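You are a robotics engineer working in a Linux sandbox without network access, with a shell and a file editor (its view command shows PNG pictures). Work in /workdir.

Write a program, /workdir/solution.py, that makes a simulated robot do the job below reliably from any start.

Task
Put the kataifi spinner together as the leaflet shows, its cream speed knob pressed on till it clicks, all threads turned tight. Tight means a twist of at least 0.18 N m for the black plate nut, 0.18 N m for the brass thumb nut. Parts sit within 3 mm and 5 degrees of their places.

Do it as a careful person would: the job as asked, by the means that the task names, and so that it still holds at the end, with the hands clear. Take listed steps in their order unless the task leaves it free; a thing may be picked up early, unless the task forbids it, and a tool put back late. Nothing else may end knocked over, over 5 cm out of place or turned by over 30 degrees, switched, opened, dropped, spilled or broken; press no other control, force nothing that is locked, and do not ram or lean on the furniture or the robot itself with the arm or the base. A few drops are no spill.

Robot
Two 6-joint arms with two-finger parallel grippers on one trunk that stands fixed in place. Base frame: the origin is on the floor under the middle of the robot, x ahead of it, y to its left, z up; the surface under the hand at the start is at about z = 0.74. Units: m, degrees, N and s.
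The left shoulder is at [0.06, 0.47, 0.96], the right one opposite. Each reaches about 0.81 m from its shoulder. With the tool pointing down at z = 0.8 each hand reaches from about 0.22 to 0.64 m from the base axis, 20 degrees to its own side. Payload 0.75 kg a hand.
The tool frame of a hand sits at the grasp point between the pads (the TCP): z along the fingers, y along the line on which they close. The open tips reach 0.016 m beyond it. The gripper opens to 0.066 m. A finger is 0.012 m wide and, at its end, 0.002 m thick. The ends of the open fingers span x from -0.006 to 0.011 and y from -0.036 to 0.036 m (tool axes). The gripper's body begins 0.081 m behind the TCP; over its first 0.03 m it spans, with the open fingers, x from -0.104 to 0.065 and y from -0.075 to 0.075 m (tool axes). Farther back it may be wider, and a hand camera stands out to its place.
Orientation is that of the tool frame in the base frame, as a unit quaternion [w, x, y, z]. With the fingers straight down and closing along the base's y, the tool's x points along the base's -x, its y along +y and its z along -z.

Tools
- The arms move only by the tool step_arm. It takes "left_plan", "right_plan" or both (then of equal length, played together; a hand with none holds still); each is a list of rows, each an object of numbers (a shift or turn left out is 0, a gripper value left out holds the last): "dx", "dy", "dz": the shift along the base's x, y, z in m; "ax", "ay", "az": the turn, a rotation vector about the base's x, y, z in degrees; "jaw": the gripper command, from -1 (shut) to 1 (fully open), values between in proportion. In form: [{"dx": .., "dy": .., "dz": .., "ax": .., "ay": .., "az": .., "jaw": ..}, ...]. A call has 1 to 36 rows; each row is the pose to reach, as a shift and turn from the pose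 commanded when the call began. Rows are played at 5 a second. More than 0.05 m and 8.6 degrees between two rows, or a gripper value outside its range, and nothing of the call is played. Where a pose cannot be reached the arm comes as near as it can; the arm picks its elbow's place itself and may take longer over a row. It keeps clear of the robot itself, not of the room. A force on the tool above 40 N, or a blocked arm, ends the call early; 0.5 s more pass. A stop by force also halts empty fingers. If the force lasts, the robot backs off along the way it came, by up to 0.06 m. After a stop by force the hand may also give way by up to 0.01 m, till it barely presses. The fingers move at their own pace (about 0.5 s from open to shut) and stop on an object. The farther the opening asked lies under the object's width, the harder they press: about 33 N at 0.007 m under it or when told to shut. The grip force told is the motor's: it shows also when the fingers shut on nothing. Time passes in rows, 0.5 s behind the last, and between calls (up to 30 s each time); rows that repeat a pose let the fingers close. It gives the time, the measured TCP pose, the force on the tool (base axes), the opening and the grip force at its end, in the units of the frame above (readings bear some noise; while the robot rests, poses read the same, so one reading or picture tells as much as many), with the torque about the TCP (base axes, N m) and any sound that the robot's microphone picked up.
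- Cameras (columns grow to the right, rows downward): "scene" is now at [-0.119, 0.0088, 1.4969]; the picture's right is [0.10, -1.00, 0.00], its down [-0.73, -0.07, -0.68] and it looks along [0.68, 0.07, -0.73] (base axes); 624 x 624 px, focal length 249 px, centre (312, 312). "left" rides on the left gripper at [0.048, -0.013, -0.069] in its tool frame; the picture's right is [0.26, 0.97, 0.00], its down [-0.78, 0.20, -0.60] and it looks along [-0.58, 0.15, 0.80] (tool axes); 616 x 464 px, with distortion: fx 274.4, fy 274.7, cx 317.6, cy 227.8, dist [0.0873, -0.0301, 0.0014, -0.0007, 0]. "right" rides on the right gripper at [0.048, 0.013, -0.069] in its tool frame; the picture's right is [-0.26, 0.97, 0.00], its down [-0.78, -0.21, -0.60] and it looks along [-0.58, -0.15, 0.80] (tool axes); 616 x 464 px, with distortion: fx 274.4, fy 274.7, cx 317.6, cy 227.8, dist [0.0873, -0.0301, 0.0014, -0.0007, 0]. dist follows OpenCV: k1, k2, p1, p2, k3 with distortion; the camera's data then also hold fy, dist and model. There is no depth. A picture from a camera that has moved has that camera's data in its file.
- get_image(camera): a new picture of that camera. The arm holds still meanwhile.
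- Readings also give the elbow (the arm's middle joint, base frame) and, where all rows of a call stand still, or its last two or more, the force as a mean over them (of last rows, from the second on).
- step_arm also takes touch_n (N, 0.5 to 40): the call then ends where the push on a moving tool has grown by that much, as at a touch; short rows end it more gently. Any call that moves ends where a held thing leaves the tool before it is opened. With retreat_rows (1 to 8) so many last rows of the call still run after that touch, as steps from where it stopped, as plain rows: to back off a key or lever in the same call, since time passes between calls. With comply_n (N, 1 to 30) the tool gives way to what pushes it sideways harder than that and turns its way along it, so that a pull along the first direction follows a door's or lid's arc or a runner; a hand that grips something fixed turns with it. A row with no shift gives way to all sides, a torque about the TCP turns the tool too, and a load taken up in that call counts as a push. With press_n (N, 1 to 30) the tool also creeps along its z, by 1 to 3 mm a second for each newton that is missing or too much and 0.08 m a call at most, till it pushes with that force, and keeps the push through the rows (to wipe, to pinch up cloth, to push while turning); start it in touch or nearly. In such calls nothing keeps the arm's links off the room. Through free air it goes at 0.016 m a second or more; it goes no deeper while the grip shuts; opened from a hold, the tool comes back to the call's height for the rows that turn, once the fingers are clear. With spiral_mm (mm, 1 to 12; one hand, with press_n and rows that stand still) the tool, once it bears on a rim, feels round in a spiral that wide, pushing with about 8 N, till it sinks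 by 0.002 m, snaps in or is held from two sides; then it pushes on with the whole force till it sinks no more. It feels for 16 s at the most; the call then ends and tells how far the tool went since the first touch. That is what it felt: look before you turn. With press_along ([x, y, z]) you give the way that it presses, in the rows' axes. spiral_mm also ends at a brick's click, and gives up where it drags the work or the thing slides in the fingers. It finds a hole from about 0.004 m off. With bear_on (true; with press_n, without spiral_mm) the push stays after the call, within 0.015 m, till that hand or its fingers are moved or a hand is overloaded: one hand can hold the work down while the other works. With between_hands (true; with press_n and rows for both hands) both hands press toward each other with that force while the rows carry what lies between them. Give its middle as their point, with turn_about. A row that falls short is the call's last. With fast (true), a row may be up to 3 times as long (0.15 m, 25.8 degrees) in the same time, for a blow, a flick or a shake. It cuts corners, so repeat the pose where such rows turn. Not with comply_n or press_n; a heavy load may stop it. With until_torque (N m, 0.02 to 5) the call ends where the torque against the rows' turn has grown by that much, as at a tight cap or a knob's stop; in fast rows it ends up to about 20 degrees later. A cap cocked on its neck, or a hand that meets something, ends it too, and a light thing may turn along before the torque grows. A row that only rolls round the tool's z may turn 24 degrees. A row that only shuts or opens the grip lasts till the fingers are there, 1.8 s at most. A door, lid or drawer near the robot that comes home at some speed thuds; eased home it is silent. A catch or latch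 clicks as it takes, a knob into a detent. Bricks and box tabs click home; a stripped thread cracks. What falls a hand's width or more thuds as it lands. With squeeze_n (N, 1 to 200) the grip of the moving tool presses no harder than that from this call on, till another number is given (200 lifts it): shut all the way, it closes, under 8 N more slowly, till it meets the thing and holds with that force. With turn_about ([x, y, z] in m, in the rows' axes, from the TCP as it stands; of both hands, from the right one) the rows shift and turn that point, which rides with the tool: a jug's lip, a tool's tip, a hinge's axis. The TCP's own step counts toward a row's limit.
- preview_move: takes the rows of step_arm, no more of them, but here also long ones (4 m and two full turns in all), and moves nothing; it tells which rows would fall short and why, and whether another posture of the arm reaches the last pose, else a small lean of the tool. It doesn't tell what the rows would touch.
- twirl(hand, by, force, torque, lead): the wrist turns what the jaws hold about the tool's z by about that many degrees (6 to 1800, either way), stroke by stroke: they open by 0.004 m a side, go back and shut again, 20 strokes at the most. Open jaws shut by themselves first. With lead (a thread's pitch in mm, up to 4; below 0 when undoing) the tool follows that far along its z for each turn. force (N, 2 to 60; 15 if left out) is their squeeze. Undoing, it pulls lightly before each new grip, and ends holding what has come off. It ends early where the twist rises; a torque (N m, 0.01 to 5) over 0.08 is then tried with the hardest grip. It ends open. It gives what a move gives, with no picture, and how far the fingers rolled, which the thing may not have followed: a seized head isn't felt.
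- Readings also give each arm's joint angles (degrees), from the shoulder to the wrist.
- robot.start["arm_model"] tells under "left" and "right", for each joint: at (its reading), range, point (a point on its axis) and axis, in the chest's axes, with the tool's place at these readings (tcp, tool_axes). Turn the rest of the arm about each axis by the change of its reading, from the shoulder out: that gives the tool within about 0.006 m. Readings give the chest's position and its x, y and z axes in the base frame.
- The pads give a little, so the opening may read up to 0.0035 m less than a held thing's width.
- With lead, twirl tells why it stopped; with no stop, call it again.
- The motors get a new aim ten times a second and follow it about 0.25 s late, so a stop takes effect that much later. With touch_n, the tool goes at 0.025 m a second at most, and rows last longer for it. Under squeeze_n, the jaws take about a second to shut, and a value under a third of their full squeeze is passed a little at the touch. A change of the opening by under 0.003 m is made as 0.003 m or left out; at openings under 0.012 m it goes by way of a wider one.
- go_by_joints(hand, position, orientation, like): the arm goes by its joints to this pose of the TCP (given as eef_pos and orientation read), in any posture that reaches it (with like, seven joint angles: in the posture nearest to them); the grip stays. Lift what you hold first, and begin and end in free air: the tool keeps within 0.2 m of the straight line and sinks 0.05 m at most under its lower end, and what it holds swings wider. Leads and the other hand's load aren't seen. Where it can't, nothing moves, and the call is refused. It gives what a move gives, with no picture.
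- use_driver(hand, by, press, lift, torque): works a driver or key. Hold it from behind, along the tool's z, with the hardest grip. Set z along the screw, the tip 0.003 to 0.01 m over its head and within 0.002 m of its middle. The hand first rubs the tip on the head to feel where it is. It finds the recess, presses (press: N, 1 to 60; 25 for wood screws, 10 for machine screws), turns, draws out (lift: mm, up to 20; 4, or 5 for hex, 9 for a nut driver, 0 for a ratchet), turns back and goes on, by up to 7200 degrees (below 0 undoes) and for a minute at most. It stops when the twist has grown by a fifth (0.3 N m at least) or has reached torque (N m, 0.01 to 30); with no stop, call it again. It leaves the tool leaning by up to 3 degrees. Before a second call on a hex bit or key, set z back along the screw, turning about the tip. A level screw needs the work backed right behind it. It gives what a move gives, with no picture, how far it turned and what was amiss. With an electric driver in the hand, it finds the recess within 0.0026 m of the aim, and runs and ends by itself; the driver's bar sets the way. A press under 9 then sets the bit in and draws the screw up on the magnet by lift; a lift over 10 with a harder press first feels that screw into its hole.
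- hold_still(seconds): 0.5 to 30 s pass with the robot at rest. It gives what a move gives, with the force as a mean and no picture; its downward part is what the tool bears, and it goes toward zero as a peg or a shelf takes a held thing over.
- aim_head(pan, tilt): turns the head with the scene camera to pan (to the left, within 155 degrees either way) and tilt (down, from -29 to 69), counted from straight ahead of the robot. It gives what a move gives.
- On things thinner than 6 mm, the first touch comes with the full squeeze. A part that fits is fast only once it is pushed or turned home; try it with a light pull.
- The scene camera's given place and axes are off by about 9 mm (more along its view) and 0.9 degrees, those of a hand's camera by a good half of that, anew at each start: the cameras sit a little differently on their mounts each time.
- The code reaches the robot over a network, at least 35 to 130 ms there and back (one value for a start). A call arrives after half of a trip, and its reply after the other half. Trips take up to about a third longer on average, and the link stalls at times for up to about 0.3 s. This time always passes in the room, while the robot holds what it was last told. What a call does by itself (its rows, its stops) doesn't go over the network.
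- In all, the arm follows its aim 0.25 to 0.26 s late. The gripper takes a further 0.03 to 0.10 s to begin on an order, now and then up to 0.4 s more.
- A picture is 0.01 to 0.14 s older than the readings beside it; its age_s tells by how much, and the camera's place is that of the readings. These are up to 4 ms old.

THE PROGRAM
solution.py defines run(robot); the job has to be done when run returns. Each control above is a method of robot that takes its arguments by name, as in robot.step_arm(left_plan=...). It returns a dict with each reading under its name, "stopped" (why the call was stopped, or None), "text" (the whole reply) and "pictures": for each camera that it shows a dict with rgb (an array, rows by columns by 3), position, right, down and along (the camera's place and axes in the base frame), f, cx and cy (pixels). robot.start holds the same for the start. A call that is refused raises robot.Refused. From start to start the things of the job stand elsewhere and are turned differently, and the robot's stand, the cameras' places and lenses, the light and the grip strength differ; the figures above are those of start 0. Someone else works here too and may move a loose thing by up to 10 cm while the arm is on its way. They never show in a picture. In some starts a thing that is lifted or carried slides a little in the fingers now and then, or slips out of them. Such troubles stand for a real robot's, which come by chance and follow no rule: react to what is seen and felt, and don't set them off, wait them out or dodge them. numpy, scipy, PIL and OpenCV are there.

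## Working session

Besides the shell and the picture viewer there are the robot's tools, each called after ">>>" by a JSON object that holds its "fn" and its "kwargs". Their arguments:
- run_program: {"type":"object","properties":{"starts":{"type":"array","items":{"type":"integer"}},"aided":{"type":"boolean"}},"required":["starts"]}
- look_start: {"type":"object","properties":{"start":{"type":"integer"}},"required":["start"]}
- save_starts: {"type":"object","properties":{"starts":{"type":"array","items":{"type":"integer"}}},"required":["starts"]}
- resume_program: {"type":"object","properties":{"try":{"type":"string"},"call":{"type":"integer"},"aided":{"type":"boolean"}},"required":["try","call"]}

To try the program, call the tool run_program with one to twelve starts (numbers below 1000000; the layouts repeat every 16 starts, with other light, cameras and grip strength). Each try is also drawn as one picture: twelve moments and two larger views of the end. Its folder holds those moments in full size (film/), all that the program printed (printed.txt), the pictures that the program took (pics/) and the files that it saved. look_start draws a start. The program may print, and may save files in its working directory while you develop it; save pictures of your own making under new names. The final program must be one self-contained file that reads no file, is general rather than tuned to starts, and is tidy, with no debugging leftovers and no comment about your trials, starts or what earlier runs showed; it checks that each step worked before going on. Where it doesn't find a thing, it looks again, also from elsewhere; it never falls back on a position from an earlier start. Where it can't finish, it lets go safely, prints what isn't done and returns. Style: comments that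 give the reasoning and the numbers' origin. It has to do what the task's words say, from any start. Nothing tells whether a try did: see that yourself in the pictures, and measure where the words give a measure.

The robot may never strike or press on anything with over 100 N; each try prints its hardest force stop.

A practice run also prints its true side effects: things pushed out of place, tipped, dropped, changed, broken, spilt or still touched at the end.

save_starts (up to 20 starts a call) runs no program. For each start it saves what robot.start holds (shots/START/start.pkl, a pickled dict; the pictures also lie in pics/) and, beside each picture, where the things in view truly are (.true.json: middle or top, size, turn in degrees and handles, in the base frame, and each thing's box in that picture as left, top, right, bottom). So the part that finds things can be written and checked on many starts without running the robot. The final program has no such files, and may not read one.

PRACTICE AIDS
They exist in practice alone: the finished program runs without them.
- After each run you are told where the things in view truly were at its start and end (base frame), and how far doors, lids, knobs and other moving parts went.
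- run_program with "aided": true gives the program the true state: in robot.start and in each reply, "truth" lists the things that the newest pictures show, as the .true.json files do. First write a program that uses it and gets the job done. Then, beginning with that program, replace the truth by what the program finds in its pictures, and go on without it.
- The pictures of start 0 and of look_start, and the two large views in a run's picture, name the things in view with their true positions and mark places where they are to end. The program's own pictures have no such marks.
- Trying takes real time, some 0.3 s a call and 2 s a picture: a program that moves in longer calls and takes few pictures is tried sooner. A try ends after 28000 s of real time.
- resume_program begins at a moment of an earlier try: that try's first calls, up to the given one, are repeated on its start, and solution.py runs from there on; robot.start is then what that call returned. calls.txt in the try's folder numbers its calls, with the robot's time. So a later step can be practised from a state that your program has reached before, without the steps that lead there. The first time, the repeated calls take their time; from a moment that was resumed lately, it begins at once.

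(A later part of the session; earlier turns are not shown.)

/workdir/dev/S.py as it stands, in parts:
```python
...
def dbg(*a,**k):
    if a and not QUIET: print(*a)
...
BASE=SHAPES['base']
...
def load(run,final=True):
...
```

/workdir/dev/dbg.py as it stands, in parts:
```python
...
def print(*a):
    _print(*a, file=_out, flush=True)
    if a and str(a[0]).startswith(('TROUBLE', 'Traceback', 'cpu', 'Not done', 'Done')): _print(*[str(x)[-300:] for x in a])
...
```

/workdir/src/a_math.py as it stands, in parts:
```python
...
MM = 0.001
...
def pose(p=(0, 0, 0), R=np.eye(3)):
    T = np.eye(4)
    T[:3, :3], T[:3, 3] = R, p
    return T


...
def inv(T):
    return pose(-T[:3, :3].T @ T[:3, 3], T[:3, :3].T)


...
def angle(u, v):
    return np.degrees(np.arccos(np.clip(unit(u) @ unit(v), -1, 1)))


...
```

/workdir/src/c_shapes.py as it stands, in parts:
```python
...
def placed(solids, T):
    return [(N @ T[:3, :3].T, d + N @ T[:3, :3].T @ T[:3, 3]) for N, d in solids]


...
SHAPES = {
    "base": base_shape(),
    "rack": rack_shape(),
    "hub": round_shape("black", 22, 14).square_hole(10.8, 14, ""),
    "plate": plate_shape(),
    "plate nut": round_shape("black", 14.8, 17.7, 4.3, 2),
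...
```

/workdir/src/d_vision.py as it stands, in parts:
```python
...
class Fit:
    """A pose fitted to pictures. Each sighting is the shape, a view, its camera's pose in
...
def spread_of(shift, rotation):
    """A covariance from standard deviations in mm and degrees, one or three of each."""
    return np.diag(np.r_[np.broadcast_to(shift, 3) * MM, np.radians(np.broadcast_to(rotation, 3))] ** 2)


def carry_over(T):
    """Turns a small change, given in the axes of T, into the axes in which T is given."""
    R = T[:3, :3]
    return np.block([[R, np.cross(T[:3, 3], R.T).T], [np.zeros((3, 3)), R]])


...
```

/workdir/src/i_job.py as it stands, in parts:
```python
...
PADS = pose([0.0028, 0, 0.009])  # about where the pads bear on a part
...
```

```bash
cd /workdir; cat src/d_vision.py; cat dev/dbg.py dev/S.py dev/t6.py dev/t7.py dev/ed.py; ls runs | tail -30
```

```text
# ----------------------------------------------------------------------------
# Pictures. A pose is found by fitting a shape's edges to the edges in a picture.
# ----------------------------------------------------------------------------


def drawn_mount(hand):
    """The hand camera in the tool's frame, as the robot's description gives it."""
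    s = SIDE[hand]
    axes = [[0.256 * s, -0.7757, -0.5769], [0.9667, 0.2054 * s, 0.1528 * s], [0, -0.5967, 0.8024]]
    return pose([0.0478, -0.0126 * s, -0.069], Rotation.from_matrix(axes).as_matrix())


def chroma(rgb):
    """Red and blue against green, and the brightness, as logarithms: shade changes only the last."""
    log = np.log(rgb + 6.0)
    return log[..., 0] - log[..., 1], log[..., 2] - log[..., 1], log[..., 1]


WOOD = np.array([0.28, -0.41, 4.75])  # the table's chroma under a middling light


def ramp(x, zero, one):
    return np.clip((x - zero) / (one - zero), 0, 1)


class View:
    """One picture, with its camera's true pose as far as that is known."""

    def __init__(self, picture):
        self.image = cv2.GaussianBlur(np.asarray(picture["rgb"], np.float32), (0, 0), 0.6)
        self.K = np.array([[picture["f"], 0, picture["cx"]],
                           [0, picture.get("fy", picture["f"]), picture["cy"]], [0, 0, 1]])
        self.dist = np.array(picture.get("dist", [0] * 5), float)
        axes = np.c_[picture["right"], picture["down"], picture["along"]]
        self.camera = pose(picture["position"], Rotation.from_matrix(axes).as_matrix())
        self.blocked = np.zeros(self.image.shape[:2], np.uint8)
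        self.wood = WOOD

    def pixels(self, U):
        """Where points, given in the camera's axes, lie in the picture."""
        depth = np.maximum(U[..., 2], 1e-4)
        x, y = U[..., 0] / depth, U[..., 1] / depth
        r = np.minimum(x * x + y * y, 2.6)  # the lens's polynomial folds over beyond the corners
        k1, k2, p1, p2 = self.dist[:4]
        scale = 1 + k1 * r + k2 * r * r
        u = x * scale + 2 * p1 * x * y + p2 * (r + 2 * x * x)
        v = y * scale + p1 * (r + 2 * y * y) + 2 * p2 * x * y
        return np.stack([u, v], -1) * np.diag(self.K)[:2] + self.K[:2, 2]

    def rays(self, pixels):
        """The pixels' directions in the camera's axes, with a depth of one."""
        pixels = np.array(pixels, float).reshape(-1, 1, 2)
        xy = cv2.undistortPointsIter(pixels, self.K, self.dist, None, None, (3, 12, 1e-9))[:, 0]
        return np.c_[xy, np.ones(len(xy))]

    def grid(self, step):
        height, width = self.blocked.shape
        return np.stack(np.meshgrid(np.arange(0, width, step), np.arange(0, height, step)), -1) + (step - 1) / 2

    def sample(self, image, pixels, how=cv2.INTER_LINEAR, outside=0):
        at = (pixels[None] if pixels.ndim == 2 else pixels).astype(np.float32)
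        values = cv2.remap(image, at[..., 0], at[..., 1], how, borderValue=outside)
        return values[0] if pixels.ndim == 2 else values

    def free(self, pixels):
        return self.sample(self.blocked, pixels, cv2.INTER_NEAREST, 1) == 0

    def block(self, solids):
        """Marks what these solids, given in the camera's axes, hide."""
        grid = self.grid(4)
        hidden = crosses(np.zeros(3), self.rays(grid), solids).reshape(grid.shape[:2]).astype(np.uint8)
        hidden = cv2.resize(hidden, self.blocked.shape[::-1], interpolation=cv2.INTER_NEAREST)
        self.blocked = cv2.dilate(hidden, np.ones((5, 5), np.uint8))

    def likeness(self, colour, rgb):
        """From 0 to 1: how well these pixels fit one of the job's colours."""
        if colour == "finger":
            return sigmoid((85 - rgb.max(-1)) / 8)
        # All is reckoned against the table's wood, which takes out the camera's colour cast.
        red, blue, light = (c - w for c, w in zip(chroma(rgb), self.wood))
        teal = ramp(-red, 0.33, 0.52)
        grey = (1 - teal) * ramp(blue - red, 0.08, 0.33)
        return {
            "": lambda: np.ones(red.shape),
            "wood": lambda: ramp(np.hypot(red, 0.7 * blue), 0.2, 0.12) * ramp(light, -1.1, -0.7),
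            "teal": lambda: teal,
            "black": lambda: np.maximum(grey * ramp(-light, 0.0, 0.35), ramp(-light, 0.9, 1.2)),
            "grey": lambda: grey,
            "steel": lambda: grey * ramp(light, -0.7, -0.35),
            "white": lambda: grey * ramp(light, -0.5, 0.0),
            "cream": lambda: (1 - teal) * ramp(blue - red + light, 0.25, 0.6) * ramp(blue - red, 0.05, 0.18),
            "copper": lambda: ramp(red, 0.18, 0.3) * ramp(blue, -0.5, -0.3),
            "rack": lambda: ramp(red + blue, 0.08, 0.18) * ramp(blue, -0.1, -0.02) * ramp(red, 0, 0.08),
            "brass": lambda: ramp(-blue - 0.3 * np.maximum(red, 0), 0.12, 0.35),
        }[colour]()

    def judge(self, colour, border, inside, outside):
        """How well a step from inside to outside fits an edge of this colour."""
        if colour == "hole":
            return outside.sum(-1) < inside.sum(-1)
        if colour == "":
            return np.ones(inside.shape[:2])
        within, beyond = self.likeness(colour, inside), self.likeness(colour, outside)
        if colour == "finger":
            return within * (outside.sum(-1) > 1.25 * inside.sum(-1)) * sigmoid((outside.max(-1) - 55) / 8)
        if colour == "white":
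            return within * (inside.sum(-1) > outside.sum(-1))
        if colour in ("cream", "steel"):  # their upright faces are as dull as the wood
            return np.maximum(within, 0.3) * (1 - 0.7 * border * beyond)
        return within * (1 - border * beyond)

    def find_edges(self, shape, T, reach, hiding=()):
        """Searches reach pixels across each edge of shape, whose pose in the camera is T.

        Returns the edge points that should show, and for each the image line that
        was found (as a plane through the camera) and its weight, 0 if there is none.
        """
        points, tangents, outward, shows, border = shape.outline(inv(T)[:3, 3])
        U = apply(T, points)
        i = np.flatnonzero(shows & (U[:, 2] > 0.015) & (norm(U[:, :2]) < 1.5 * U[:, 2]))
        # A rounded edge lies deeper within the thing's own solids, whose edges are sharp.
        depth = 0.8 * MM + 0.3 * np.minimum(shape.edges[i, 12:], 4.5 * MM)
        i = i[~crosses(np.zeros(3), U[i], placed(shape.solids, T), depth) & ~crosses(np.zeros(3), U[i], hiding, 0.8 * MM)]
        i = i[self.free(self.pixels(U[i]))] if len(i) else i
        if not len(i):
            return i, np.zeros((0, 3)), np.zeros(0)
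        U, at = U[i], self.pixels(U[i])
        along = unit(self.pixels(U + 1e-4 * tangents[i] @ T[:3, :3].T) - at)
        across = along[:, ::-1] * [-1, 1]
        across *= np.sign(((self.pixels(U + 1e-4 * outward[i] @ T[:3, :3].T) - at) * across).sum(1) + 1e-15)[:, None]
        steps = np.arange(-reach - 3, reach + 3.1, 0.5)
        track = at[:, None] + steps[:, None] * across[:, None]
        profile = sum(self.sample(self.image, track + k * along[:, None]) for k in (-1, 0, 1)) / 3
        inner = (track > 2).all(-1) & (track < np.array(self.blocked.shape[::-1]) - 3).all(-1)
        clear = self.free(track) & inner
        steps, slope = steps[6:-6], norm(profile[:, 7:-5] - profile[:, 5:-7])
        score = slope * (1 - 0.5 * (steps / reach) ** 2) * (clear[:, 1:-11] & clear[:, 11:-1])
        for colour in set(shape.colours[i]):
            k = shape.colours[i] == colour
            score[k] *= self.judge(colour, border[i][k, None], profile[k, 1:-11], profile[k, 11:-1])
        score[:, 1:-1] *= (slope[:, 1:-1] >= slope[:, 2:]) & (slope[:, 1:-1] > slope[:, :-2])
        rows, best = np.arange(len(i)), score[:, 1:-1].argmax(1) + 1
        a, b, c = (slope[rows, best + k] for k in (-1, 0, 1))
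        shift = steps[best] + np.clip(0.25 * (a - c) / np.minimum(a - 2 * b + c, -1e-6), -0.25, 0.25)
        found = at + shift[:, None] * across
        planes = np.cross(self.rays(found), self.rays(found + along))
        strength = score[rows, best]
        # A step of 2.5 grey levels is above the grain; one of 15 is as sure as any.
        return i, planes / norm(planes[:, :2])[:, None], (strength > 2.5) * np.minimum(strength / 15, 1)


def wood_in(views):
    """The chroma of the table's top, which fills most of what these views show of its plane."""
    samples = []
    for view in views:
        pixels = view.grid(8).reshape(-1, 2)
        rays = view.rays(pixels) @ view.camera[:3, :3].T
        x = view.camera[0, 3] + rays[:, 0] * (TABLE - view.camera[2, 3]) / np.minimum(rays[:, 2], -1e-3)
        pixels = pixels[view.free(pixels) & (x > 0.26) & (x < 0.68)]
        samples.append(np.stack(chroma(view.sample(view.image, pixels)), -1))
    samples = np.concatenate(samples)
    return np.median(samples[(samples[:, 0] > -0.05) & (samples[:, 1] < -0.12)], 0)


class Fit:
    """A pose fitted to pictures. Each sighting is the shape, a view, its camera's pose in
    the frame in which the pose is wanted, and the solids in that frame that may hide it.

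    spread is the covariance of the first guess, in the shape's own axes. Afterwards
    share tells how many of the total edge points in sight were found where they should be.
    """

    def __init__(self, guess, spread, sightings, reaches):
        self.pose, prior = guess, np.linalg.inv(spread)
        for reach in reaches:
            found = [view.find_edges(shape, inv(camera) @ self.pose, reach, placed(hiding, inv(camera)))
                     for shape, view, camera, hiding in sightings]
            width = max(0.45, reach / 4)
            for _ in range(4):
                miss, J, weight = map(np.concatenate, zip(*(
                    self.misses(shape, view, inv(camera) @ self.pose, *edges)
                    for (shape, view, camera, _), edges in zip(sightings, found))))
                robust = weight / (1 + (miss / width) ** 2) ** 2 / width**2
                self.information = J.T @ (robust[:, None] * J)
                slope = J.T @ (robust * miss) + prior @ change(inv(guess) @ self.pose)
                self.pose = self.pose @ nudge(-np.linalg.solve(self.information + prior, slope))
        self.count = int(((np.abs(miss) < 1) & (weight > 0)).sum())
        self.total, self.share = len(miss), self.count / max(len(miss), 1)

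    @staticmethod
    def misses(shape, view, T, index, planes, weight):
        """How many pixels each edge point lies off its line, and how that changes with the pose."""
        points = shape.outline(inv(T)[:3, 3])[0][index]
        U = apply(T, points)
        miss = (U * planes).sum(1) / U[:, 2]
        slope = (planes - miss[:, None] * Z) / U[:, 2:] @ T[:3, :3]
        return view.K[0, 0] * miss, view.K[0, 0] * np.c_[slope, np.cross(points, slope)], weight


def spread_of(shift, rotation):
    """A covariance from standard deviations in mm and degrees, one or three of each."""
    return np.diag(np.r_[np.broadcast_to(shift, 3) * MM, np.radians(np.broadcast_to(rotation, 3))] ** 2)


def carry_over(T):
    """Turns a small change, given in the axes of T, into the axes in which T is given."""
    R = T[:3, :3]
    return np.block([[R, np.cross(T[:3, 3], R.T).T], [np.zeros((3, 3)), R]])


def cover_teal(view, guess, spread, rng):
    """The base's pose in the camera at which its box covers most teal and least else."""
    # About 20 samples along the base, out to half a metre from where it should be.
    step = int(np.clip(view.K[0, 0] * 0.016 / norm(guess[:3, 3]), 3, 14))
    pixels = view.grid(step).reshape(-1, 2)
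    pixels = pixels[norm(pixels - view.pixels(guess[:3, 3])) < 31 * step]
    pixels = pixels[view.free(pixels)]
    gain = view.likeness("teal", view.sample(view.image, pixels)) - 0.5
    rays = view.rays(pixels).astype(np.float32)
    corners = np.array([[-158, -103, 0], [158, 103, BASE_TOP - 1]]) * MM

    def covered(x):
        T = inv(guess @ nudge(x))
        low, high = ((corners - T[:3, 3]).astype(np.float32)[:, None] / (rays @ T[:3, :3].T.astype(np.float32) + 1e-9))
        return gain[np.maximum(np.minimum(low, high).max(1), 0) < np.maximum(low, high).min(1)].sum()

    mean, prior = np.zeros(6), np.linalg.inv(spread)
    scatter = spread
    for _ in range(6):
        trials = np.r_[[mean], rng.multivariate_normal(mean, scatter, 160)]
        scores = [covered(x) - 0.3 * x @ prior @ x for x in trials]
        best = trials[np.argsort(scores)[-16:]]
        mean, scatter = best[-4:].mean(0), np.cov(best.T) + 0.15 * scatter
    return guess @ nudge(mean)



# ---- dev only: logging and snapshots
import pickle as _pk, time as _tm, base64 as _b64, zlib as _zl, traceback as _tb
LOG = {'calls': [], 'views': [], 'notes': [], 'snaps': []}
_call, _look, _run = Link.call, Eye.look, run
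CALL0 = globals().get('CALL0', 0)
np.set_printoptions(suppress=True, linewidth=170, precision=2)
_print, _out = print, open('dbg.txt', 'w')
def print(*a):
    _print(*a, file=_out, flush=True)
    if a and str(a[0]).startswith(('TROUBLE', 'Traceback', 'cpu', 'Not done', 'Done')): _print(*[str(x)[-300:] for x in a])
def mmdeg(x): return (np.asarray(x) * [1000, 1000, 1000, 57.3, 57.3, 57.3]).round(1)
def dbg(*a, note=None, snap=None):
    if snap: globals()['snap'](snap)
    if note is not None: LOG['notes'].append(note)
    if a: print(*a)
def ncall(): return CALL0 + len(LOG['calls'])
def _c(self, name, **kw):
    try: r = _call(self, name, **kw)
    except Trouble as e:
        LOG['calls'].append((name, kw, {'text': str(e)})); print('   >> REFUSED', ncall(), str(e)[:200]); raise
    LOG['calls'].append((name, kw, {k: v for k, v in r.items() if k != 'pictures'}))
    ex = [l for l in r['text'].split('\n') if l and not l.startswith(('left_', 'right_', 'chest', 'head', 'clock', 'left joints', 'right joints', 'taken', 'stops so far'))]
    if ex and name != 'get_image': print('   >>', ncall(), r.get('clock'), name, ' | '.join(ex)[:260])
    return r
def _l(self, picture=None):
    p = picture or self.arm.link.call('get_image', camera=self.arm.hand)['pictures'][self.arm.hand]
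    v = _look(self, p); v.index = len(LOG['views'])
    LOG['views'].append(dict(hand=self.arm.hand, read=v.read, opening=v.opening, camera=v.camera, tool=v.tool, call=len(LOG['calls']),
        meta={k: x for k, x in p.items() if k != 'rgb'}, png=cv2.imencode('.jpg', np.asarray(p['rgb']), [cv2.IMWRITE_JPEG_QUALITY, 98, cv2.IMWRITE_JPEG_SAMPLING_FACTOR, cv2.IMWRITE_JPEG_SAMPLING_FACTOR_444])[1].tobytes()))
    return v
Link.call, Eye.look = _c, _l
def _plain(o, skip): return {k: v for k, v in vars(o).items() if k not in skip}
def state_of(job):
    P = lambda p: p and dict(_plain(p, ('shape', 'berth')), berth=p.berth and vars(p.berth))
    return _pk.loads(_pk.dumps(dict(parts=[P(p) for p in job.parts], job={k: v for k, v in vars(job).items() if isinstance(v, (bool, int, float, dict, set, np.ndarray)) or k == 'lost'},
        hands=[dict(arm=_plain(h.arm, ('link',)), eye=_plain(h.eye, ('arm',)), held=P(h.held), hand=_plain(h, ('arm', 'eye', 'held', 'source')), source=h.source and vars(h.source)) for h in job.hands])))
def restore(job, s):
    def P(d):
        if d is None: return None
        p = Part(d['kind'], d['pose']); vars(p).update(d); vars(p).pop('fitted', 0)
        if p.berth: b = Berth.__new__(Berth); b.proud = 0; vars(b).update(p.berth); p.berth = b
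        elif d.get('fitted'): p.berth = Berth(p.kind, p.pose, .04, seat=tuple(int(round(x)) for x in (inv(s['parts'][0]['pose']) @ p.pose)[:3, 3] / MM))
        return p
    job.parts = [P(d) for d in s['parts']]; job.base = job.parts[0]; vars(job).update(s['job'])
    for h, d in zip(job.hands, s['hands']):
        vars(h.arm).update(d['arm']); vars(h.eye).update(d['eye']); vars(h).update(d['hand']); h.held = P(d['held'])
        if d.get('source'): h.source = Berth.__new__(Berth); vars(h.source).update(d['source'])
def snap(label):
    job = LOG['job']; LOG['snaps'].append((ncall(), label, state_of(job)))
    print(f'== {label} call {ncall()} t {job.link.readings["clock"]} view {len(LOG["views"])}')
_init = Job.__init__
def _i(self, robot):
    _init(self, robot); LOG['job'] = self
    if 'SNAP' in globals(): restore(self, _pk.loads(_zl.decompress(_b64.b64decode(SNAP))))
Job.__init__ = _i
def run(robot):
    try: (dev_run if 'dev_run' in globals() else _run)(robot)
    except Exception: print('Traceback', _tb.format_exc()[-1500:])
    finally:
        snap('end'); job = LOG.pop('job'); LOG['base'] = job.base and job.base.pose; LOG['truth0'] = robot.start.get('truth'); LOG['call0'] = CALL0
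        LOG['arms'] = {h.name: (h.arm.offsets, h.arm.root, h.eye.mount) for h in job.hands}; LOG['woods'] = {h.name: h.eye.wood for h in job.hands}
        _pk.dump(LOG, open('log.pkl', 'wb')); print('cpu', round(_tm.process_time()), 'pictures', len(LOG['views']))
KIND={'spinner base':'base','black drive hub':'hub','copper hot plate':'plate','spacer sleeve':'sleeve','brass nozzle':'nozzle','nozzle bar':'bar','white batter hopper':'hopper','hopper lid':'lid','black plate nut':'plate nut','brass thumb nut':'thumb nut','cream speed knob':'knob'}
def truth(part):
    """true foot of a part in the base's frame (mm), tilt, yaw"""
    job = LOG['job']
    ts = [c[2]['truth'] for c in LOG['calls'][::-1] if isinstance(c[2].get('truth'), list)] + [job.link.robot.start.get('truth') or []]
    b = next((o for t in ts for o in t if o['name'] == 'spinner base'), None)
    if b is None: return ''
    yb = b['yaw'] + 180 * (abs(wrap(b['yaw'] - yaw_of(job.base.pose))) > 90)
    B = inv(flat(*b['centre'][:2], TABLE, yb)); want = apply(inv(job.base.pose), part.middle)
    c = [o for o in ts[0] if KIND.get(o['name']) == part.kind]
    if not c: return 'T?'
    o = min(c, key=lambda o: norm(apply(B, o['centre']) - want)); p = apply(B, o['centre']) / MM
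    return f"TRUE({p[0]:.0f},{p[1]:.0f},{p[2] - o['size'][2] / MM / 2:.1f}) tilt {o.get('tilt')} yaw {wrap(o['yaw'] - yb):.0f} base {b['centre'][:2]},{b['yaw']}"
import glob,pickle,json,sys,time
for _f in sorted(glob.glob('/workdir/src/[a-z]_*.py')): exec(compile(open(_f).read(),_f,'exec'))
QUIET=False
def dbg(*a,**k):
    if a and not QUIET: print(*a)
def mmdeg(x): return (np.asarray(x)*[1000,1000,1000,57.3,57.3,57.3]).round(1)
from scipy.optimize import least_squares
BASE=SHAPES['base']
from sheet import sheet,plot
np.set_printoptions(suppress=True,linewidth=170,precision=2)
def draw(im,view,shape,T,col=(255,0,255),k=1,hiding=(),origin=(0,0)):
    P,_,_,sh,_=shape.outline(inv(T)[:3,3]); U=apply(T,P); U=U[sh&(U[:,2]>.015)&(norm(U[:,:2])<1.5*U[:,2])]
    U=U[~crosses(np.zeros(3),U,placed(shape.solids,T)+list(hiding),.8*MM)]
    dots(im,view.pixels(U),col,k,origin)
def dots(im,px,col=(255,0,255),k=1,origin=(0,0)):
    for p in px:
        if np.abs(p).max()<3000: cv2.circle(im,tuple((((p-origin+.5)*k-.5)*16).astype(int).tolist()),int(12*max(1,k*.4)),col,-1,cv2.LINE_AA,4)
def bright(view,g=.8): return (255*(view.image.clip(0,255)/255)**g).astype(np.uint8)
class FakeLink:
    def __init__(s,r): s.readings=r
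def load(run,final=True):
    L=pickle.load(open(f'/workdir/runs/{run}/log.pkl','rb'))
    import os
    if os.path.exists(f'/workdir/runs/{run}/cal.pkl'):
        c=pickle.load(open(f'/workdir/runs/{run}/cal.pkl','rb')); L['base']=c.pop('base'); L['arms']=c
    def view(i):
        d=L['views'][i]; rgb=cv2.imdecode(np.frombuffer(d['png'],np.uint8),1); v=View(dict(d['meta'],rgb=rgb)); off,root,M=L['arms'][d['hand']]
        v.hand=d['hand']; v.opening=d['opening']; v.read=d['read']; v.tool=root@forward(v.hand,d['read']+off); v.mount=M; v.camera=v.tool@M; v.index=i
        v.block([(N,e+MM) for N,e in placed(finger_solids(v.opening),inv(M))]); return v
    L['wood']=dict(L.get('woods',{}))
    def view2(i):
        v=view(i)
        if v.hand not in L['wood']: L['wood'][v.hand]=wood_of([view(j) for j in range(4,min(20,len(L['views']))) if L['views'][j]['hand']==v.hand],L['base'])
        v.wood=L['wood'][v.hand]; return v
    L['view']=view2; return L
SURVEYS=sorted(p.split('/')[-1] for p in glob.glob('/workdir/runs/01[12]_*'))
KIND={'spinner base':'base','black drive hub':'hub','copper hot plate':'plate','spacer sleeve':'sleeve','brass nozzle':'nozzle','nozzle bar':'bar','white batter hopper':'hopper','hopper lid':'lid','black plate nut':'plate nut','brass thumb nut':'thumb nut','cream speed knob':'knob'}
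def truths(L,upto=None):
    """things seen in any call, with 'T': rough pose of the foot in my calibrated frame"""
    seen=[]
    for t in [L['truth0']]+[c[2].get('truth') for c in L['calls'][:upto]]:
        for o in (t if isinstance(t,list) else []):
            if 'centre' in o and not any(s['name']==o['name'] and norm(np.subtract(s['centre'],o['centre']))<.004 for s in seen): seen.append(dict(o))
    b=[o for o in seen if o['name']=='spinner base'][0]; yb=b['yaw']
    if abs(wrap(yb-yaw_of(L['base'])))>90: yb+=180
    M=L['base']@inv(flat(*b['centre'][:2],TABLE,yb))
    for o in seen: o['kind']=KIND.get(o['name'],o['name']); o['T']=M@flat(*o['centre'][:2],o['foot_top_z'][0],o['yaw']); o['p']=apply(M,o['centre'])
    return seen
def crop(v,p,half=.035,n=96):
    c=v.pixels(apply(inv(v.camera),p)); r=half*v.K[0,0]/apply(inv(v.camera),p)[2]
    g=np.linspace(-r,r,n); return v.sample(v.image,np.stack(np.meshgrid(c[0]+g,c[1]+g),-1)).clip(0,255).astype(np.uint8)
def best_view(V,p):
    def s(v):
        U=apply(inv(v.camera),p); px=v.pixels(U[None])
        ok=U[2]>.02 and v.free(px+np.array([[0,0],[25,0],[-25,0],[0,25],[0,-25]])).all()
        return norm(U)+(0 if ok else 9)
    return min(V,key=s)
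def wood_of(V,base):
    cs=[]
    for v in V:
        px=v.grid(8).reshape(-1,2); d=v.rays(px)@v.camera[:3,:3].T; P=v.camera[:3,3]+d*((TABLE-v.camera[2,3])/np.minimum(d[:,2],-1e-3))[:,None]
        b=P-base[:3,3]; ok=v.free(px)&(b[:,0]>-.26)&(b[:,0]<.15)&(np.abs(b[:,1])<.5)
        c=np.stack(chroma(v.sample(v.image,px[ok])),-1); cs.append(c[(c[:,0]>-.05)&(c[:,1]<-.12)])
    return np.median(np.concatenate(cs),0)

def param_fit(build,p0,groups,iters=(8,5,3,2,2),vs=.5,free_rot=False):
    """groups: list of (pose guess, [views]); each group has x,y,yaw; each view a shift with prior vs mm"""
    p=np.array(p0,float); n=len(p); G=len(groups); nv=sum(len(g[1]) for g in groups); x=np.r_[p,np.zeros(3*G+3*nv)]
    def poses(x):
        out=[];j=n+3*G
        for g,(T,V) in enumerate(groups):
            a=x[n+3*g:n+3*g+3]; T=pose(T[:3,3]+[a[0]*MM,a[1]*MM,0],turn(a[2]*Z)@T[:3,:3])
            for v in V: out.append((v,inv(v.camera)@pose(x[j:j+3]*MM)@T)); j+=3
        return out
    for reach in iters:
        sh=build(*x[:n]); F=[v.find_edges(sh,T,reach) for v,T in poses(x)]; ne=len(sh.edges)
        def res(y):
            sh=build(*y[:n]); assert len(sh.edges)==ne
            r=[Fit.misses(sh,v,T,*f)[0]*np.sqrt(f[2])/.4 for (v,T),f in zip(poses(y),F)]
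            return np.concatenate(r+[y[n+3*G:]/vs*2,y[n:n+3*G]/20,(y[:n]-p)/2])
        s=least_squares(res,x,loss='cauchy',f_scale=max(1,reach/2),diff_step=None,max_nfev=25); x=s.x
    cov=np.linalg.inv(s.jac.T@s.jac); print('params',x[:n].round(2),'+-',np.sqrt(np.diag(cov))[:n].round(2),'med res px',(np.median(np.abs(s.fun))*.4).round(2))
    return build(*x[:n]),poses(x)
def overlay(v,shape,T,half,n=200,centre=None):
    p=apply(T,shape.skin.mean(0) if centre is None else centre); c=v.pixels(p); r=half*v.K[0,0]/p[2]; g=np.linspace(-r,r,n)
    im=v.sample(bright(v),np.stack(np.meshgrid(c[0]+g,c[1]+g),-1),cv2.INTER_CUBIC).copy()
    i,planes,w=v.find_edges(shape,T,2); px=v.pixels(apply(T,shape.outline(inv(T)[:3,3])[0][i])); px=(px-c+r)/(2*r)*(n-1)
    dots(im,px[w>0],(255,0,255)); dots(im,px[w==0],(0,255,255)); return im

def replay(run,st=None):
    """eyes with fresh arms + raw views of a survey run"""
    L=load(run); eyes={}
    for h in SIDE:
        e=Eye(Arm(None,h)); eyes[h]=e
    def mk(i):
        d=L['views'][i]; e=eyes[d['hand']]; v=View(dict(d['meta'],rgb=cv2.imdecode(np.frombuffer(d['png'],np.uint8),1))); v.eye,v.read,v.opening,v.hand,v.index=e,d['read'],d['opening'],d['hand'],i
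        e.locate(v); v.block([(N,x+MM) for N,x in placed(finger_solids(v.opening),inv(e.mount))]); return v
    F=[mk(i) for i in range(4)]
    for h,e in eyes.items(): assert e.find_mount([v for v in F if v.hand==h])
    return L,eyes,mk
from S import *
import sys
ims=[]
for a in sys.argv[1:]:
    if not a.isdigit(): L=load(a); continue
    i=int(a); v=L['view'](i); im=bright(v).copy(); im[v.blocked>0]=(im[v.blocked>0]*.8+[0,0,50]).astype(np.uint8)
    for n in L['notes']:
        if n[0]==i: draw(im,v,SHAPES[n[1]],inv(v.mount)@n[3])
    cv2.putText(im,str(i),(5,25),0,.8,(255,255,0),2); ims.append(cv2.resize(im,None,fx=.62,fy=.62,interpolation=cv2.INTER_AREA))
while len(ims)%3: ims.append(ims[0]*0)
cv2.imwrite('/workdir/v/a.png',np.vstack([np.hstack(ims[k:k+3]) for k in range(0,len(ims),3)])[...,::-1])
"""re-run the seat checks of logged runs offline"""
from S import *
import re
for run in sys.argv[1:]:
    L=load(run); txt=open(f'/workdir/runs/{run}/dbg.txt').read(); seen=0
    for m in re.finditer(r'SEAT (\D+) (\d+) (\S+) (\d+) \[(.*?)\] (\S+)',txt):
        kind,i=m[1],int(m[2])
        if kind=='knob':
            seen+=1
            if seen>3: continue
        n=[n for n in L['notes'] if n[0]==i and n[1]==kind][-1]; v=L['view'](i); seat=v.tool@n[2]
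        st=[s for s in L['snaps'] if s[0]<=L['views'][i]['call']+L['call0']][-1][2]
        parts=[Part(p['kind'],p['pose']) for p in st['parts']]; me=min([p for p in parts if p.kind==kind],key=lambda p:norm(p.pose[:3,3]-seat[:3,3]))
        hid=[s for p in parts if p is not me for s in p.solids]; me.pose=seat
        entry={s[0]:(s[2]-s[1][0][2])*MM for s in STEPS}[kind]
        sg,sp=[(me.shape,v,v.camera,hid)],resting_spread(me,[.6,.6,4],1.5)
        fits=[Fit(raised(seat,h),sp,sg,(8,5,3,2)) for h in np.arange(0,entry+.003,.006)]
        f=max(fits,key=lambda f:f.share); g=max(fits,key=lambda f:f.count)
        print(run[-3:],kind,i,'old',m[3],m[4],m[5].split()[2],'new',round(f.share,2),f.count,mmdeg(change(inv(seat)@f.pose))[:5],'bycount',g.count,mmdeg(change(inv(seat)@g.pose))[2],m[6])
def sub(p, a, b):
    p='/workdir/src/'+p.removesuffix('.py')+'.py' if '/' not in p else p
    s=open(p).read(); assert s.count(a)==1,(p,a,s.count(a)); open(p,'w').write(s.replace(a,b))
def cut(p, a, b, new):
    p='/workdir/src/'+p.removesuffix('.py')+'.py' if '/' not in p else p
    s=open(p).read(); assert s.count(a)==1,(p,a,s.count(a)); i=s.index(a); j=s.index(b,i) if b else len(s); open(p,'w').write(s[:i]+new+s[j:])
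013_start28
014_start0
014_start3
014_start5
015_start0
016_start0
017_start0
018_start0
019_start0
020_start0
021_start0
021_start10
021_start2
022_start0
022_start12
022_start5
022_start7
023_start0
024_start32
024_start33
024_start34
024_start35
024_start37
024_start38
024_start39
024_start40
024_start43
024_start44
024_start46
024_start47
```

```bash
cd /workdir; grep -n "after thumb nut" runs/024_start47/dbg.txt | tail -1; awk '/choose lid/{f=1} f{print; n++} n>48{exit}' runs/024_start47/dbg.txt | cut -c1-220
```

```text
418:== after thumb nut call 1154 t 2037.0 view 151
choose lid 6.6 ('right', 'lid', 'direct')
   confirm 151 (0.95, 69, array([-0.5, -0.2, -0.7, -0. , -0.1,  0. ]))
pick lid right 6.6 lean 50 cam low [  -2.   39.  110.  147.   21. -159.] 30
   confirm 152 (1.0, 52, array([ 2.2, -0.3, -0.4,  0.2,  0.1, -0. ]))
   closed 0.0132 32.4 [-1.3 -0.1  0.6 -0.  -0.5  0.2]
   in hand 153 0.79 19 [-0.2 -0.3 -0.8  0.4 -0.5  0.1]
   in hand 154 0.88 23 [ 0.7  0.3  6.  -0.2  0.1 -0.1]
   base 154 1.0 3 [ 0.5  0.   0.1  0.  -0.  -0.1]
== over lid call 1187 t 2125.0 view 155
      at [-0.7  0.2  7.5  0.3  0.1 -0.2] [21.1, 13.5, -0.5]
      at [ 2.4 -0.4  3.  -0.8 -1.5 -0.3] [10.9, 6.2, 4.9]
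   in hand 155 0.76 22 [-3.3  0.1  4.3 -0.3  3.4 -0. ]
      at [ 6.4 -0.3  2.8 -0.7  1.8 -0.1] [10.9, 6.2, 4.9]
   in hand 156 0.75 21 [ 0.4  0.1 -0.5 -0.1 -0.  -0.1]
   base 156 0.67 3 [ 0.7  0.   0.2  0.  -0.  -0.1]
== over lid call 1201 t 2139.4 view 157
      at [ 0.  -0.   8.1  0.   0.1  0. ] [-2.4, -0.8, 2.0]
      at [ 1.7 -0.4  5.3 -0.2 -0.6 -0.1] [3.0, 2.0, 5.4]
   >> 1203 2158.4 step_arm the right tool went since the first touch: [0.0003, -0.0033, -0.0029]
      at [-0.9 -0.4  2.8 -0.1 -1.9  0.4] [-13.1, -8.5, 6.4]
      at [-0.5 -1.1  2.8 -0.3 -1.9 -0. ] [1.1, 0.2, 5.3]
   in hand 157 0.57 17 [-0.2  0.  -0.3  0.2  2.   0.2]
      at [-1.5 -1.1  2.9 -0.2  0.1 -0.3] [1.1, 0.2, 5.3]
== after lid call 1208 t 2163.7 view 158
   base 158 0.88 33 [ 0.2  0.5  0.4  0.  -0.   0. ]
   SEAT lid 158 0.58 41 [-0.7 -0.8  2.5  0.4  2.   0. ] TRUE(-13,-1,175.0) tilt 2 yaw -180 base [0.533, 0.004],92.0
   base 159 0.83 36 [-0.5  0.5  0.4  0.  -0.   0.1]
   BASE MOVED
   SEAT lid 159 0.52 41 [-0.6 -1.1  0.8  0.5  1.8  0.1] TRUE(-13,-1,175.0) tilt 2 yaw -180 base [0.533, 0.004],92.0
== after lid call 1215 t 2172.0 view 160
choose knob 13.2 ('right', 'knob', 'aside')
   confirm 160 (0.7, 23, array([ 0.5,  0.2,  0.4,  0. , -0. ,  0. ]))
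pick knob right 0.7 lean 20 cam low [  39.   31.  111.   32.   39. -106.] 47
   confirm 161 (0.73, 24, array([-0.6,  0.9,  0.1, -0. , -0. ,  0. ]))
   closed 0.0308 33.4 [-0.9 -0.3  0.8 -0.  -0.4 -0.1]
   in hand 162 0.75 15 [-0.2  0.  -1.  -0.   0.3  0. ]
   in hand 163 0.9 18 [ 0.1  0.   0.1 -0.  -0.5  0. ]
== over knob call 1239 t 2207.8 view 164
      at [ 0.4  0.9  3.8  0.2 -0.2  0.1] [1.6, 1.4, 3.3]
      at [-1.5  3.2  0.2  0.9  0.3  0.2] [-1.1, -1.5, 6.2]
   in hand 164 0.9 18 [ 0.1  0.1 -0.3 -0.   0.8  0. ]
      at [-1.4  2.9  0.5  0.2 -0.1  0.2] [-1.1, -1.5, 6.2]
== after knob call 1244 t 2213.6 view 165
choose knob 7.5 ('left', 'knob', 'direct')
   confirm 165 (0.7, 23, array([-1.4,  2.9, -0.1, -0. , -0. ,  0. ]))
pick knob left 7.5 lean 60 cam low [-34.  42. 103. -82.  59. 139.] 47
   confirm 166 (0.85, 28, array([ 0.3, -0.5,  0.1,  0.1,  0. , -0. ]))
   closed 0.0307 33.4 [ 0.7 -1.2  0.2  0.1  0.1 -0.2]
   in hand 167 0.75 15 [-0.4  0.  -0.   0.   0.5 -0.1]
```

```bash
cd /workdir; grep -h "SEAT \(lid\|hopper\|bar\|plate [0-9]\)" runs/024_start*/dbg.txt | sed 's/ base \[.*//' | sort | awk '{$1="";print}' | cut -c1-110
```

```text
 bar 112 0.95 144 [0.6 0.8 0.1 0.9 0.1 0.1] TRUE(-1,0,112.0) tilt 0 yaw -180
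 bar 70 0.95 126 [ 0.2 0. 1.3 -0.4 -0.5 -0.3] TRUE(0,0,112.0) tilt 0 yaw 179
 bar 70 0.99 129 [-0.8 -0.4 0.8 -0.9 0.2 -0.2] TRUE(-1,0,112.0) tilt 0 yaw 0
 bar 71 0.89 117 [ 0.5 -0.2 1.3 -0. 0.4 -0.2] TRUE(1,0,112.0) tilt 0 yaw 179
 bar 75 0.89 125 [ 0.3 -0.8 0. 0.6 0. 0. ] TRUE(-0,1,112.0) tilt 0 yaw -180
 bar 75 0.95 126 [ 0.3 0.4 0.3 -1.3 -0.1 -0.1] TRUE(-1,-1,112.0) tilt 0 yaw -180
 bar 76 0.97 127 [ 0.3 -0.1 1.5 -0.3 0.5 -0.4] TRUE(-0,0,112.0) tilt 0 yaw 0
 bar 78 0.88 117 [ 0.5 -0.2 -0.3 -1.2 0.1 -0.2] TRUE(-1,-1,112.0) tilt 0 yaw -180
 bar 80 0.99 132 [-0.6 -0.5 1.2 -0.3 0.3 0. ] TRUE(-0,1,112.0) tilt 0 yaw -180
 bar 86 0.98 109 [-0.4 -0.2 0.7 -0.4 -0.2 -0.2] TRUE(1,0,112.0) tilt 0 yaw -180
 hopper 123 0.93 211 [ 0.4 -0.2 0.4 -0.4 0.3 0.2] TRUE(1,-0,122.0) tilt 0 yaw 1
 hopper 128 0.9 179 [ 1.3 -0.7 -0.2 -0.3 -0. -0.2] TRUE(-1,-0,122.0) tilt 0 yaw -180
 hopper 133 0.89 178 [-0. -0.6 -0. -0.3 -0.1 -0. ] TRUE(1,0,122.0) tilt 0 yaw -180
 hopper 133 0.91 182 [-0.2 -0.7 -0.3 -0.2 0.1 -0.2] TRUE(-1,0,122.0) tilt 0 yaw -180
 hopper 133 0.94 174 [-0.4 -0.1 -0. -0.1 -0. -0.3] TRUE(-1,0,122.0) tilt 0 yaw -180
 hopper 136 0.9 173 [-1. 0.1 0. -0.3 0.1 0.1] TRUE(-0,-1,122.0) tilt 0 yaw -180
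 hopper 139 0.9 173 [ 1. -0.3 -0. -0.3 0. -0.2] TRUE(0,0,122.0) tilt 0 yaw -180
 hopper 144 0.9 160 [-0.5 -0.7 -0.7 -0.5 0.2 -0.3] TRUE(-0,1,122.0) tilt 0 yaw -180
 hopper 178 0.89 178 [ 0.6 -0.2 -0.2 -0.2 -0.1 0.1] TRUE(0,0,122.0) tilt 0 yaw -180
 lid 153 0.91 60 [-0.6 0.8 -1.3 -1.2 0.3 -0.4] TRUE(-1,-0,172.0) tilt 0 yaw 0
 lid 155 0.86 67 [-1. -0.7 -0.8 -0.6 0.1 -0.1] TRUE(-1,-1,172.0) tilt 0 yaw -180
 lid 158 0.58 41 [-0.7 -0.8 2.5 0.4 2. 0. ] TRUE(-13,-1,175.0) tilt 2 yaw -180
 lid 159 0.52 41 [-0.6 -1.1 0.8 0.5 1.8 0.1] TRUE(-13,-1,175.0) tilt 2 yaw -180
 lid 163 0.93 66 [ 0.6 -0.1 -0.8 -0. 0.1 0.1] TRUE(0,0,172.0) tilt 0 yaw -180
 lid 166 0.87 62 [-0.1 -0.2 -0.3 -0.7 -0.4 -0.2] TRUE(1,-1,172.0) tilt 0 yaw -180
 lid 166 1.0 66 [-0. 0.2 -1. -0.1 0. 0. ] TRUE(0,0,172.0) tilt 0 yaw 0
 lid 167 0.86 61 [-0.1 -0.5 -0.1 -0.8 -0.6 -0.4] TRUE(2,0,172.0) tilt 0 yaw 179
 lid 174 0.97 65 [ 0.3 0.1 -0.8 -0.1 -0. 0.2] TRUE(-2,-0,172.0) tilt 0 yaw -180
 lid 198 0.77 56 [-0. 0. -0.5 -0.8 -0.5 0.1] TRUE(1,0,172.0) tilt 0 yaw 0
 plate 128 0.06 5 [ 0.1 0.1 -1.9 -0.1 0.1 0. ] TRUE(-59,-145,46.0) tilt 6 yaw -2
 plate 129 0.17 14 [-0. 0.1 14.4 -0.1 -0.3 -0.1] TRUE(-59,-145,46.0) tilt 6 yaw -2
 plate 130 0.14 15 [ 0.2 -0. 25.6 -0.5 0.1 -0.1] TRUE(-59,-145,46.0) tilt 6 yaw -2
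 plate 170 0.08 7 [-0.3 0. -2.4 -0.1 -0.2 0. ] TRUE(-59,-145,46.0) tilt 6 yaw -2
 plate 171 0.14 12 [-0.2 -0.1 16.4 0.2 -0.1 -0.1] TRUE(-59,-145,46.0) tilt 6 yaw -2
 plate 172 0.15 14 [-0.6 -0.2 35.2 1.4 0.8 -0. ] TRUE(-59,-145,46.0) tilt 6 yaw -2
 plate 40 0.63 53 [ 0.5 0.6 0.5 -0.4 0. 0.3] TRUE(1,0,64.0) tilt 0 yaw -91
 plate 40 0.69 59 [ 0.6 0.3 0.1 -0.2 0.1 -0. ] TRUE(-0,-1,64.0) tilt 0 yaw 88
 plate 40 0.74 64 [ 0.6 0.5 0.5 -0.2 0.3 0.1] TRUE(0,1,64.0) tilt 0 yaw 0
 plate 41 0.72 62 [ 0.4 -0.4 0.4 0.1 0.3 0.3] TRUE(1,-0,64.0) tilt 0 yaw -89
 plate 41 0.73 62 [ 0.8 0.5 0.4 -0.3 0. 0.3] TRUE(-1,-1,64.0) tilt 0 yaw -90
 plate 41 0.74 60 [-0.4 0.3 -0.5 -0.4 -0.4 0.4] TRUE(0,0,64.0) tilt 0 yaw 3
 plate 45 0.69 59 [-0.2 -0.1 0.7 0.4 0.2 0.2] TRUE(0,0,64.0) tilt 0 yaw -86
 plate 48 0.73 61 [ 0.1 0.7 0.5 0. -0.2 0.1] TRUE(0,0,64.0) tilt 0 yaw -1
 plate 50 0.71 61 [ 0.7 0.7 0.6 0.2 0.1 -0.2] TRUE(0,0,64.0) tilt 0 yaw 91
 plate 51 0.65 58 [ 0.1 0.1 0.5 0.3 -0.1 -0.1] TRUE(0,0,64.0) tilt 0 yaw 0
 plate 58 0.62 54 [-0.2 0.1 0.8 -0.1 0.3 -0.1] TRUE(-1,0,64.0) tilt 0 yaw -90
 plate 88 0.06 5 [ 0. 0. 12.7 -0.1 -0.1 -0. ] TRUE(-59,-145,46.0) tilt 6 yaw -2
 plate 89 0.17 14 [-0. -0.1 15.6 0.3 -0. 0. ] TRUE(-59,-145,46.0) tilt 6 yaw -2
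 plate 90 0.12 13 [-0.3 0. 29.4 -0.2 0.2 -0. ] TRUE(-59,-145,46.0) tilt 6 yaw -2
```

```bash
cd /workdir/dev; cat > t11.py <<'E'
"""lengthwise multi-start of long parts in the hand, offline"""
from S import *
import re
for run in sorted(glob.glob('/workdir/runs/024_*')):
    run=run.split('/')[-1]; L=load(run); txt=open(f'/workdir/runs/{run}/dbg.txt').read()
    ids={int(m[1]) for m in re.finditer(r'in hand (\d+)',txt)}
    for n in L['notes']:
        if n[0] in ids and n[1]==sys.argv[1]:
            v=L['view'](n[0]); sh=SHAPES[n[1]]; held=n[3]
            carry=carry_over(inv(held)@PADS); spread=carry@spread_of([2,.3,2],[.5,2,.5])@carry.T
            sg=[(sh,v,v.mount,placed(placed(BASE.solids,L['base']),inv(v.tool)))]
            xs=np.arange(-24,25,4); F=[Fit(held@pose(x*MM*X),spread,sg,(12,8,5,3,2)) for x in xs]
            w=[3*f.count-f.total for f in F]; k=int(np.argmax(w)); d=[(inv(held)@f.pose)[0,3]/MM for f in F]
            print(run[-2:],n[0],'lean',round(angle(held[:3,2],-Z)),'w0',w[6],round(d[6]),'best',w[k],round(d[k]),' '.join(map(str,w)))
E
OMP_NUM_THREADS=1 python t11.py lid
```

```text
32 166 lean 10 w0 60 0 best 60 0 -4 3 1 10 19 45 60 57 30 38 31 12 12
32 167 lean 10 w0 45 0 best 45 0 -4 3 4 3 3 33 45 45 28 22 24 6 6
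32 168 lean 10 w0 45 0 best 60 0 -1 3 4 9 7 39 45 60 23 27 18 12 8
32 171 lean 30 w0 45 0 best 45 0 -1 13 27 1 4 45 45 45 4 4 7 -10 -6
32 172 lean 30 w0 39 0 best 39 0 14 10 9 5 3 18 39 27 4 -9 -7 -13 -6
32 173 lean 31 w0 36 0 best 36 0 30 25 4 5 -3 33 36 18 4 2 -4 -7 -6
33 158 lean 15 w0 51 0 best 51 0 4 5 1 5 24 38 51 51 21 27 39 -2 -3
33 159 lean 15 w0 66 -1 best 66 -1 7 11 -2 5 21 57 66 28 21 28 8 6 4
33 160 lean 16 w0 66 0 best 69 0 -5 -3 4 5 18 63 66 69 15 34 14 0 -3
33 163 lean 25 w0 41 0 best 43 1 -4 23 13 11 13 41 41 43 21 5 -11 -13 -6
33 164 lean 25 w0 23 0 best 26 0 5 14 9 -10 0 17 23 26 -1 -6 -9 -10 -9
33 165 lean 25 w0 23 0 best 25 1 8 15 12 -10 -3 11 23 25 5 4 -3 -13 -12
34 155 lean 15 w0 65 0 best 69 0 12 8 33 33 17 69 65 68 9 11 5 5 -1
34 156 lean 15 w0 62 0 best 62 0 0 -6 17 23 19 60 62 59 21 0 3 0 -4
34 157 lean 16 w0 69 0 best 69 0 12 6 34 25 10 69 69 69 18 14 5 -1 7
34 160 lean 20 w0 52 0 best 55 0 -8 -13 -13 -3 7 31 52 55 7 10 7 18 -2
34 161 lean 19 w0 40 0 best 40 0 -14 -10 -14 0 -11 25 40 40 -7 11 13 17 17
34 162 lean 19 w0 37 0 best 37 0 -11 -9 -15 -3 1 31 37 33 -4 10 7 13 -2
38 164 lean 15 w0 66 0 best 66 0 1 0 36 36 30 37 66 66 12 4 -2 -3 -1
38 165 lean 15 w0 54 0 best 54 0 -11 -6 3 30 17 48 54 37 17 -2 -5 -9 -7
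38 166 lean 15 w0 48 0 best 48 0 -11 -11 12 27 14 45 48 27 11 4 -2 -5 -10
39 195 lean 15 w0 45 0 best 46 -2 13 20 30 28 22 46 45 23 16 16 10 15 13
39 196 lean 15 w0 64 0 best 64 0 13 8 28 27 31 31 64 38 22 18 19 14 7
39 197 lean 16 w0 61 0 best 61 0 13 22 27 14 10 22 61 36 17 30 9 4 10
43 150 lean 21 w0 55 0 best 71 1 9 19 18 18 14 43 55 71 18 11 18 21 9
43 151 lean 20 w0 67 0 best 74 -1 4 18 18 19 19 74 67 70 22 18 20 13 10
43 152 lean 20 w0 64 0 best 73 0 7 16 18 10 18 59 64 73 15 21 20 13 10
44 161 lean 20 w0 62 0 best 65 0 -1 25 28 30 19 65 62 65 11 2 -5 -6 -3
44 162 lean 20 w0 50 0 best 56 -1 -9 -15 19 16 11 56 50 41 5 -2 -1 -6 -2
44 163 lean 22 w0 62 0 best 62 0 -12 -2 20 10 7 62 62 26 -1 -3 -11 -8 -9
44 164 lean 22 w0 59 1 best 59 1 -9 -1 20 19 -1 38 59 56 10 -7 -4 -8 -14
44 165 lean 23 w0 62 0 best 62 0 -12 14 14 5 5 62 62 12 8 -4 -1 -11 -8
46 150 lean 50 w0 42 0 best 42 0 8 12 10 19 23 35 42 17 17 11 4 -3 -1
46 151 lean 50 w0 48 -2 best 50 -6 21 18 20 15 50 48 48 29 11 15 5 9 10
46 152 lean 51 w0 46 -2 best 47 -3 11 19 12 15 30 47 46 23 10 13 9 8 3
46 153 lean 51 w0 49 -2 best 49 -2 17 17 15 24 48 46 49 17 7 7 5 11 3
46 154 lean 53 w0 11 0 best 38 -4 19 16 18 34 31 38 11 7 11 16 18 12 8
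47 153 lean 50 w0 46 2 best 49 3 6 10 8 17 20 33 46 49 41 24 13 9 15
47 154 lean 50 w0 54 -2 best 54 -2 25 22 28 23 35 54 54 43 27 29 25 31 25
47 155 lean 53 w0 31 -1 best 53 -4 26 28 18 28 52 53 31 23 31 19 31 17 17
47 156 lean 53 w0 50 -2 best 62 -6 23 29 31 31 58 62 50 23 25 29 36 25 35
47 157 lean 55 w0 30 0 best 40 -7 12 11 7 15 40 30 30 14 20 4 11 14 10
```

```bash
cd /workdir/dev; export OMP_NUM_THREADS=1; for k in bar hopper rack; do python t11.py $k | awk -v k=$k '{n++; if ($10>1||$10<-1) print k,$0} END{print k,n,"views"}'; done
```

```text
bar 47 67 lean 45 w0 127 0 best 132 2 51 50 5 41 61 121 127 132 116 56 -13 37 66
bar 42 views
hopper 54 views
rack 57 views
```

```bash
cd /workdir; awk '/choose plate /{f=1} f{print; n++} n>40{exit}' runs/024_start35/dbg.txt | cut -c1-200
```

```text
choose plate 8.1 ('left', 'plate', 'aside')
   confirm 53 (0.75, 76, array([-0.9, -0.1, -0. ,  0.1, -0.2,  1.9]))
   confirm 53 (0.75, 75, array([-0. ,  0. ,  0. ,  0.1, -0.1,  0.7]))
pick plate left 1.7 lean 20 cam low [-26.  43.  84. -17.  36.  42.] 49
   confirm 54 (0.75, 51, array([ 0.6, -0.2,  0.2,  0.1, -0.1, -0.8]))
   closed 0.0313 33.1 [-1.5  1.1 -0.6 -0.3 -0.4  0.2]
   in hand 55 0.93 41 [ 0.8 -0.1 -2.2  0.6  0.4  0.5]
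   in hand 56 0.91 40 [ 0.2 -0.  -0.3  0.2  0.1  0.3]
== over plate call 209 t 344.4 view 57
      at [ 1.9 -1.1  4.8 -0.  -0.   0.1] [-7.9, 15.0, -1.7]
      at [ 2.4 -5.4  2.3 -1.  -0.4  0.2] [-5.5, 10.5, 3.4]
   in hand 57 0.93 41 [ 0.  -0.   0.   0.1  1.1  0.5]
      at [ 2.3 -5.2  2.3 -0.1  0.1 -0.3] [-5.5, 10.5, 3.4]
== after plate call 214 t 349.9 view 58
choose plate 1.4 ('right', 'plate', 'direct')
   confirm 58 (0.14, 12, array([-1.3,  2.9,  0.2,  0.1, -0. ,  0.6]))
   LOST plate [ 0.38 -0.05  0.8 ]
== trouble call 219 t 361.5 view 59
TROUBLE the plate is not where it was 
search ['plate'] [ 0.25 -0.19] [0.52 0.09] 8
   recheck [60, 61, 62, 63, 64, 65, 66, 67, 68, 69, 70, 72] nozzle 0.0 92
   LOST nozzle [ 0.31 -0.05  0.75]
   racked [ 0.32 -0.22  0.77] (0.1, 29, array([ 0.2,  0.1, -0. , -0. ,  0. , -0. ]))
   racked [ 0.32 -0.22  0.77] (0.1, 30, array([ 0.7, -0.1, -0.1,  0. ,  0. , -0. ]))
   racked [ 0.32 -0.22  0.77] (0.2, 25, array([ 1.9, -0.2, -0.1,  0. ,  0. , -0. ]))
   racked [ 0.31 -0.22  0.77] (0.08, 36, array([-0.1, -0.4,  0. ,  0. , -0. , -0. ]))
search ['plate', 'nozzle'] [ 0.25 -0.69] [0.73 0.47] 4
== after plate call 307 t 452.2 view 88
   base 88 0.98 62 [-0.5 -0.  -0.1  0.  -0.   0.1]
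   SEAT plate 88 0.06 5 [ 0.   0.  12.7 -0.1 -0.1 -0. ] TRUE(-59,-145,46.0) tilt 6 yaw -2 base [0.527, -0.105],-87.0
   base 89 0.75 77 [ 0.  -0.1 -0.   0.  -0.  -0. ]
   SEAT plate 89 0.17 14 [-0.  -0.1 15.6  0.3 -0.   0. ] TRUE(-59,-145,46.0) tilt 6 yaw -2 base [0.527, -0.105],-87.0
   base 90 0.9 82 [-0.1 -0.3 -0.2  0.   0.1 -0.1]
   SEAT plate 90 0.12 13 [-0.3  0.  29.4 -0.2  0.2 -0. ] TRUE(-59,-145,46.0) tilt 6 yaw -2 base [0.527, -0.105],-87.0
   LOST plate [ 0.53 -0.11  0.82]
search ['plate', 'nozzle'] [ 0.25 -0.69] [0.73 0.47] 4
search ['plate', 'nozzle'] [ 0.25 -0.69] [0.73 0.47] 8
== trouble call 436 t 646.2 view 128
TROUBLE cannot find the plate 
   base 128 0.86 73 [ 0.2 -0.3  0.3 -0.1 -0.  -0.1]
   SEAT plate 128 0.06 5 [ 0.1  0.1 -1.9 -0.1  0.1  0. ] TRUE(-59,-145,46.0) tilt 6 yaw -2 base [0.527, -0.105],-87.0
```

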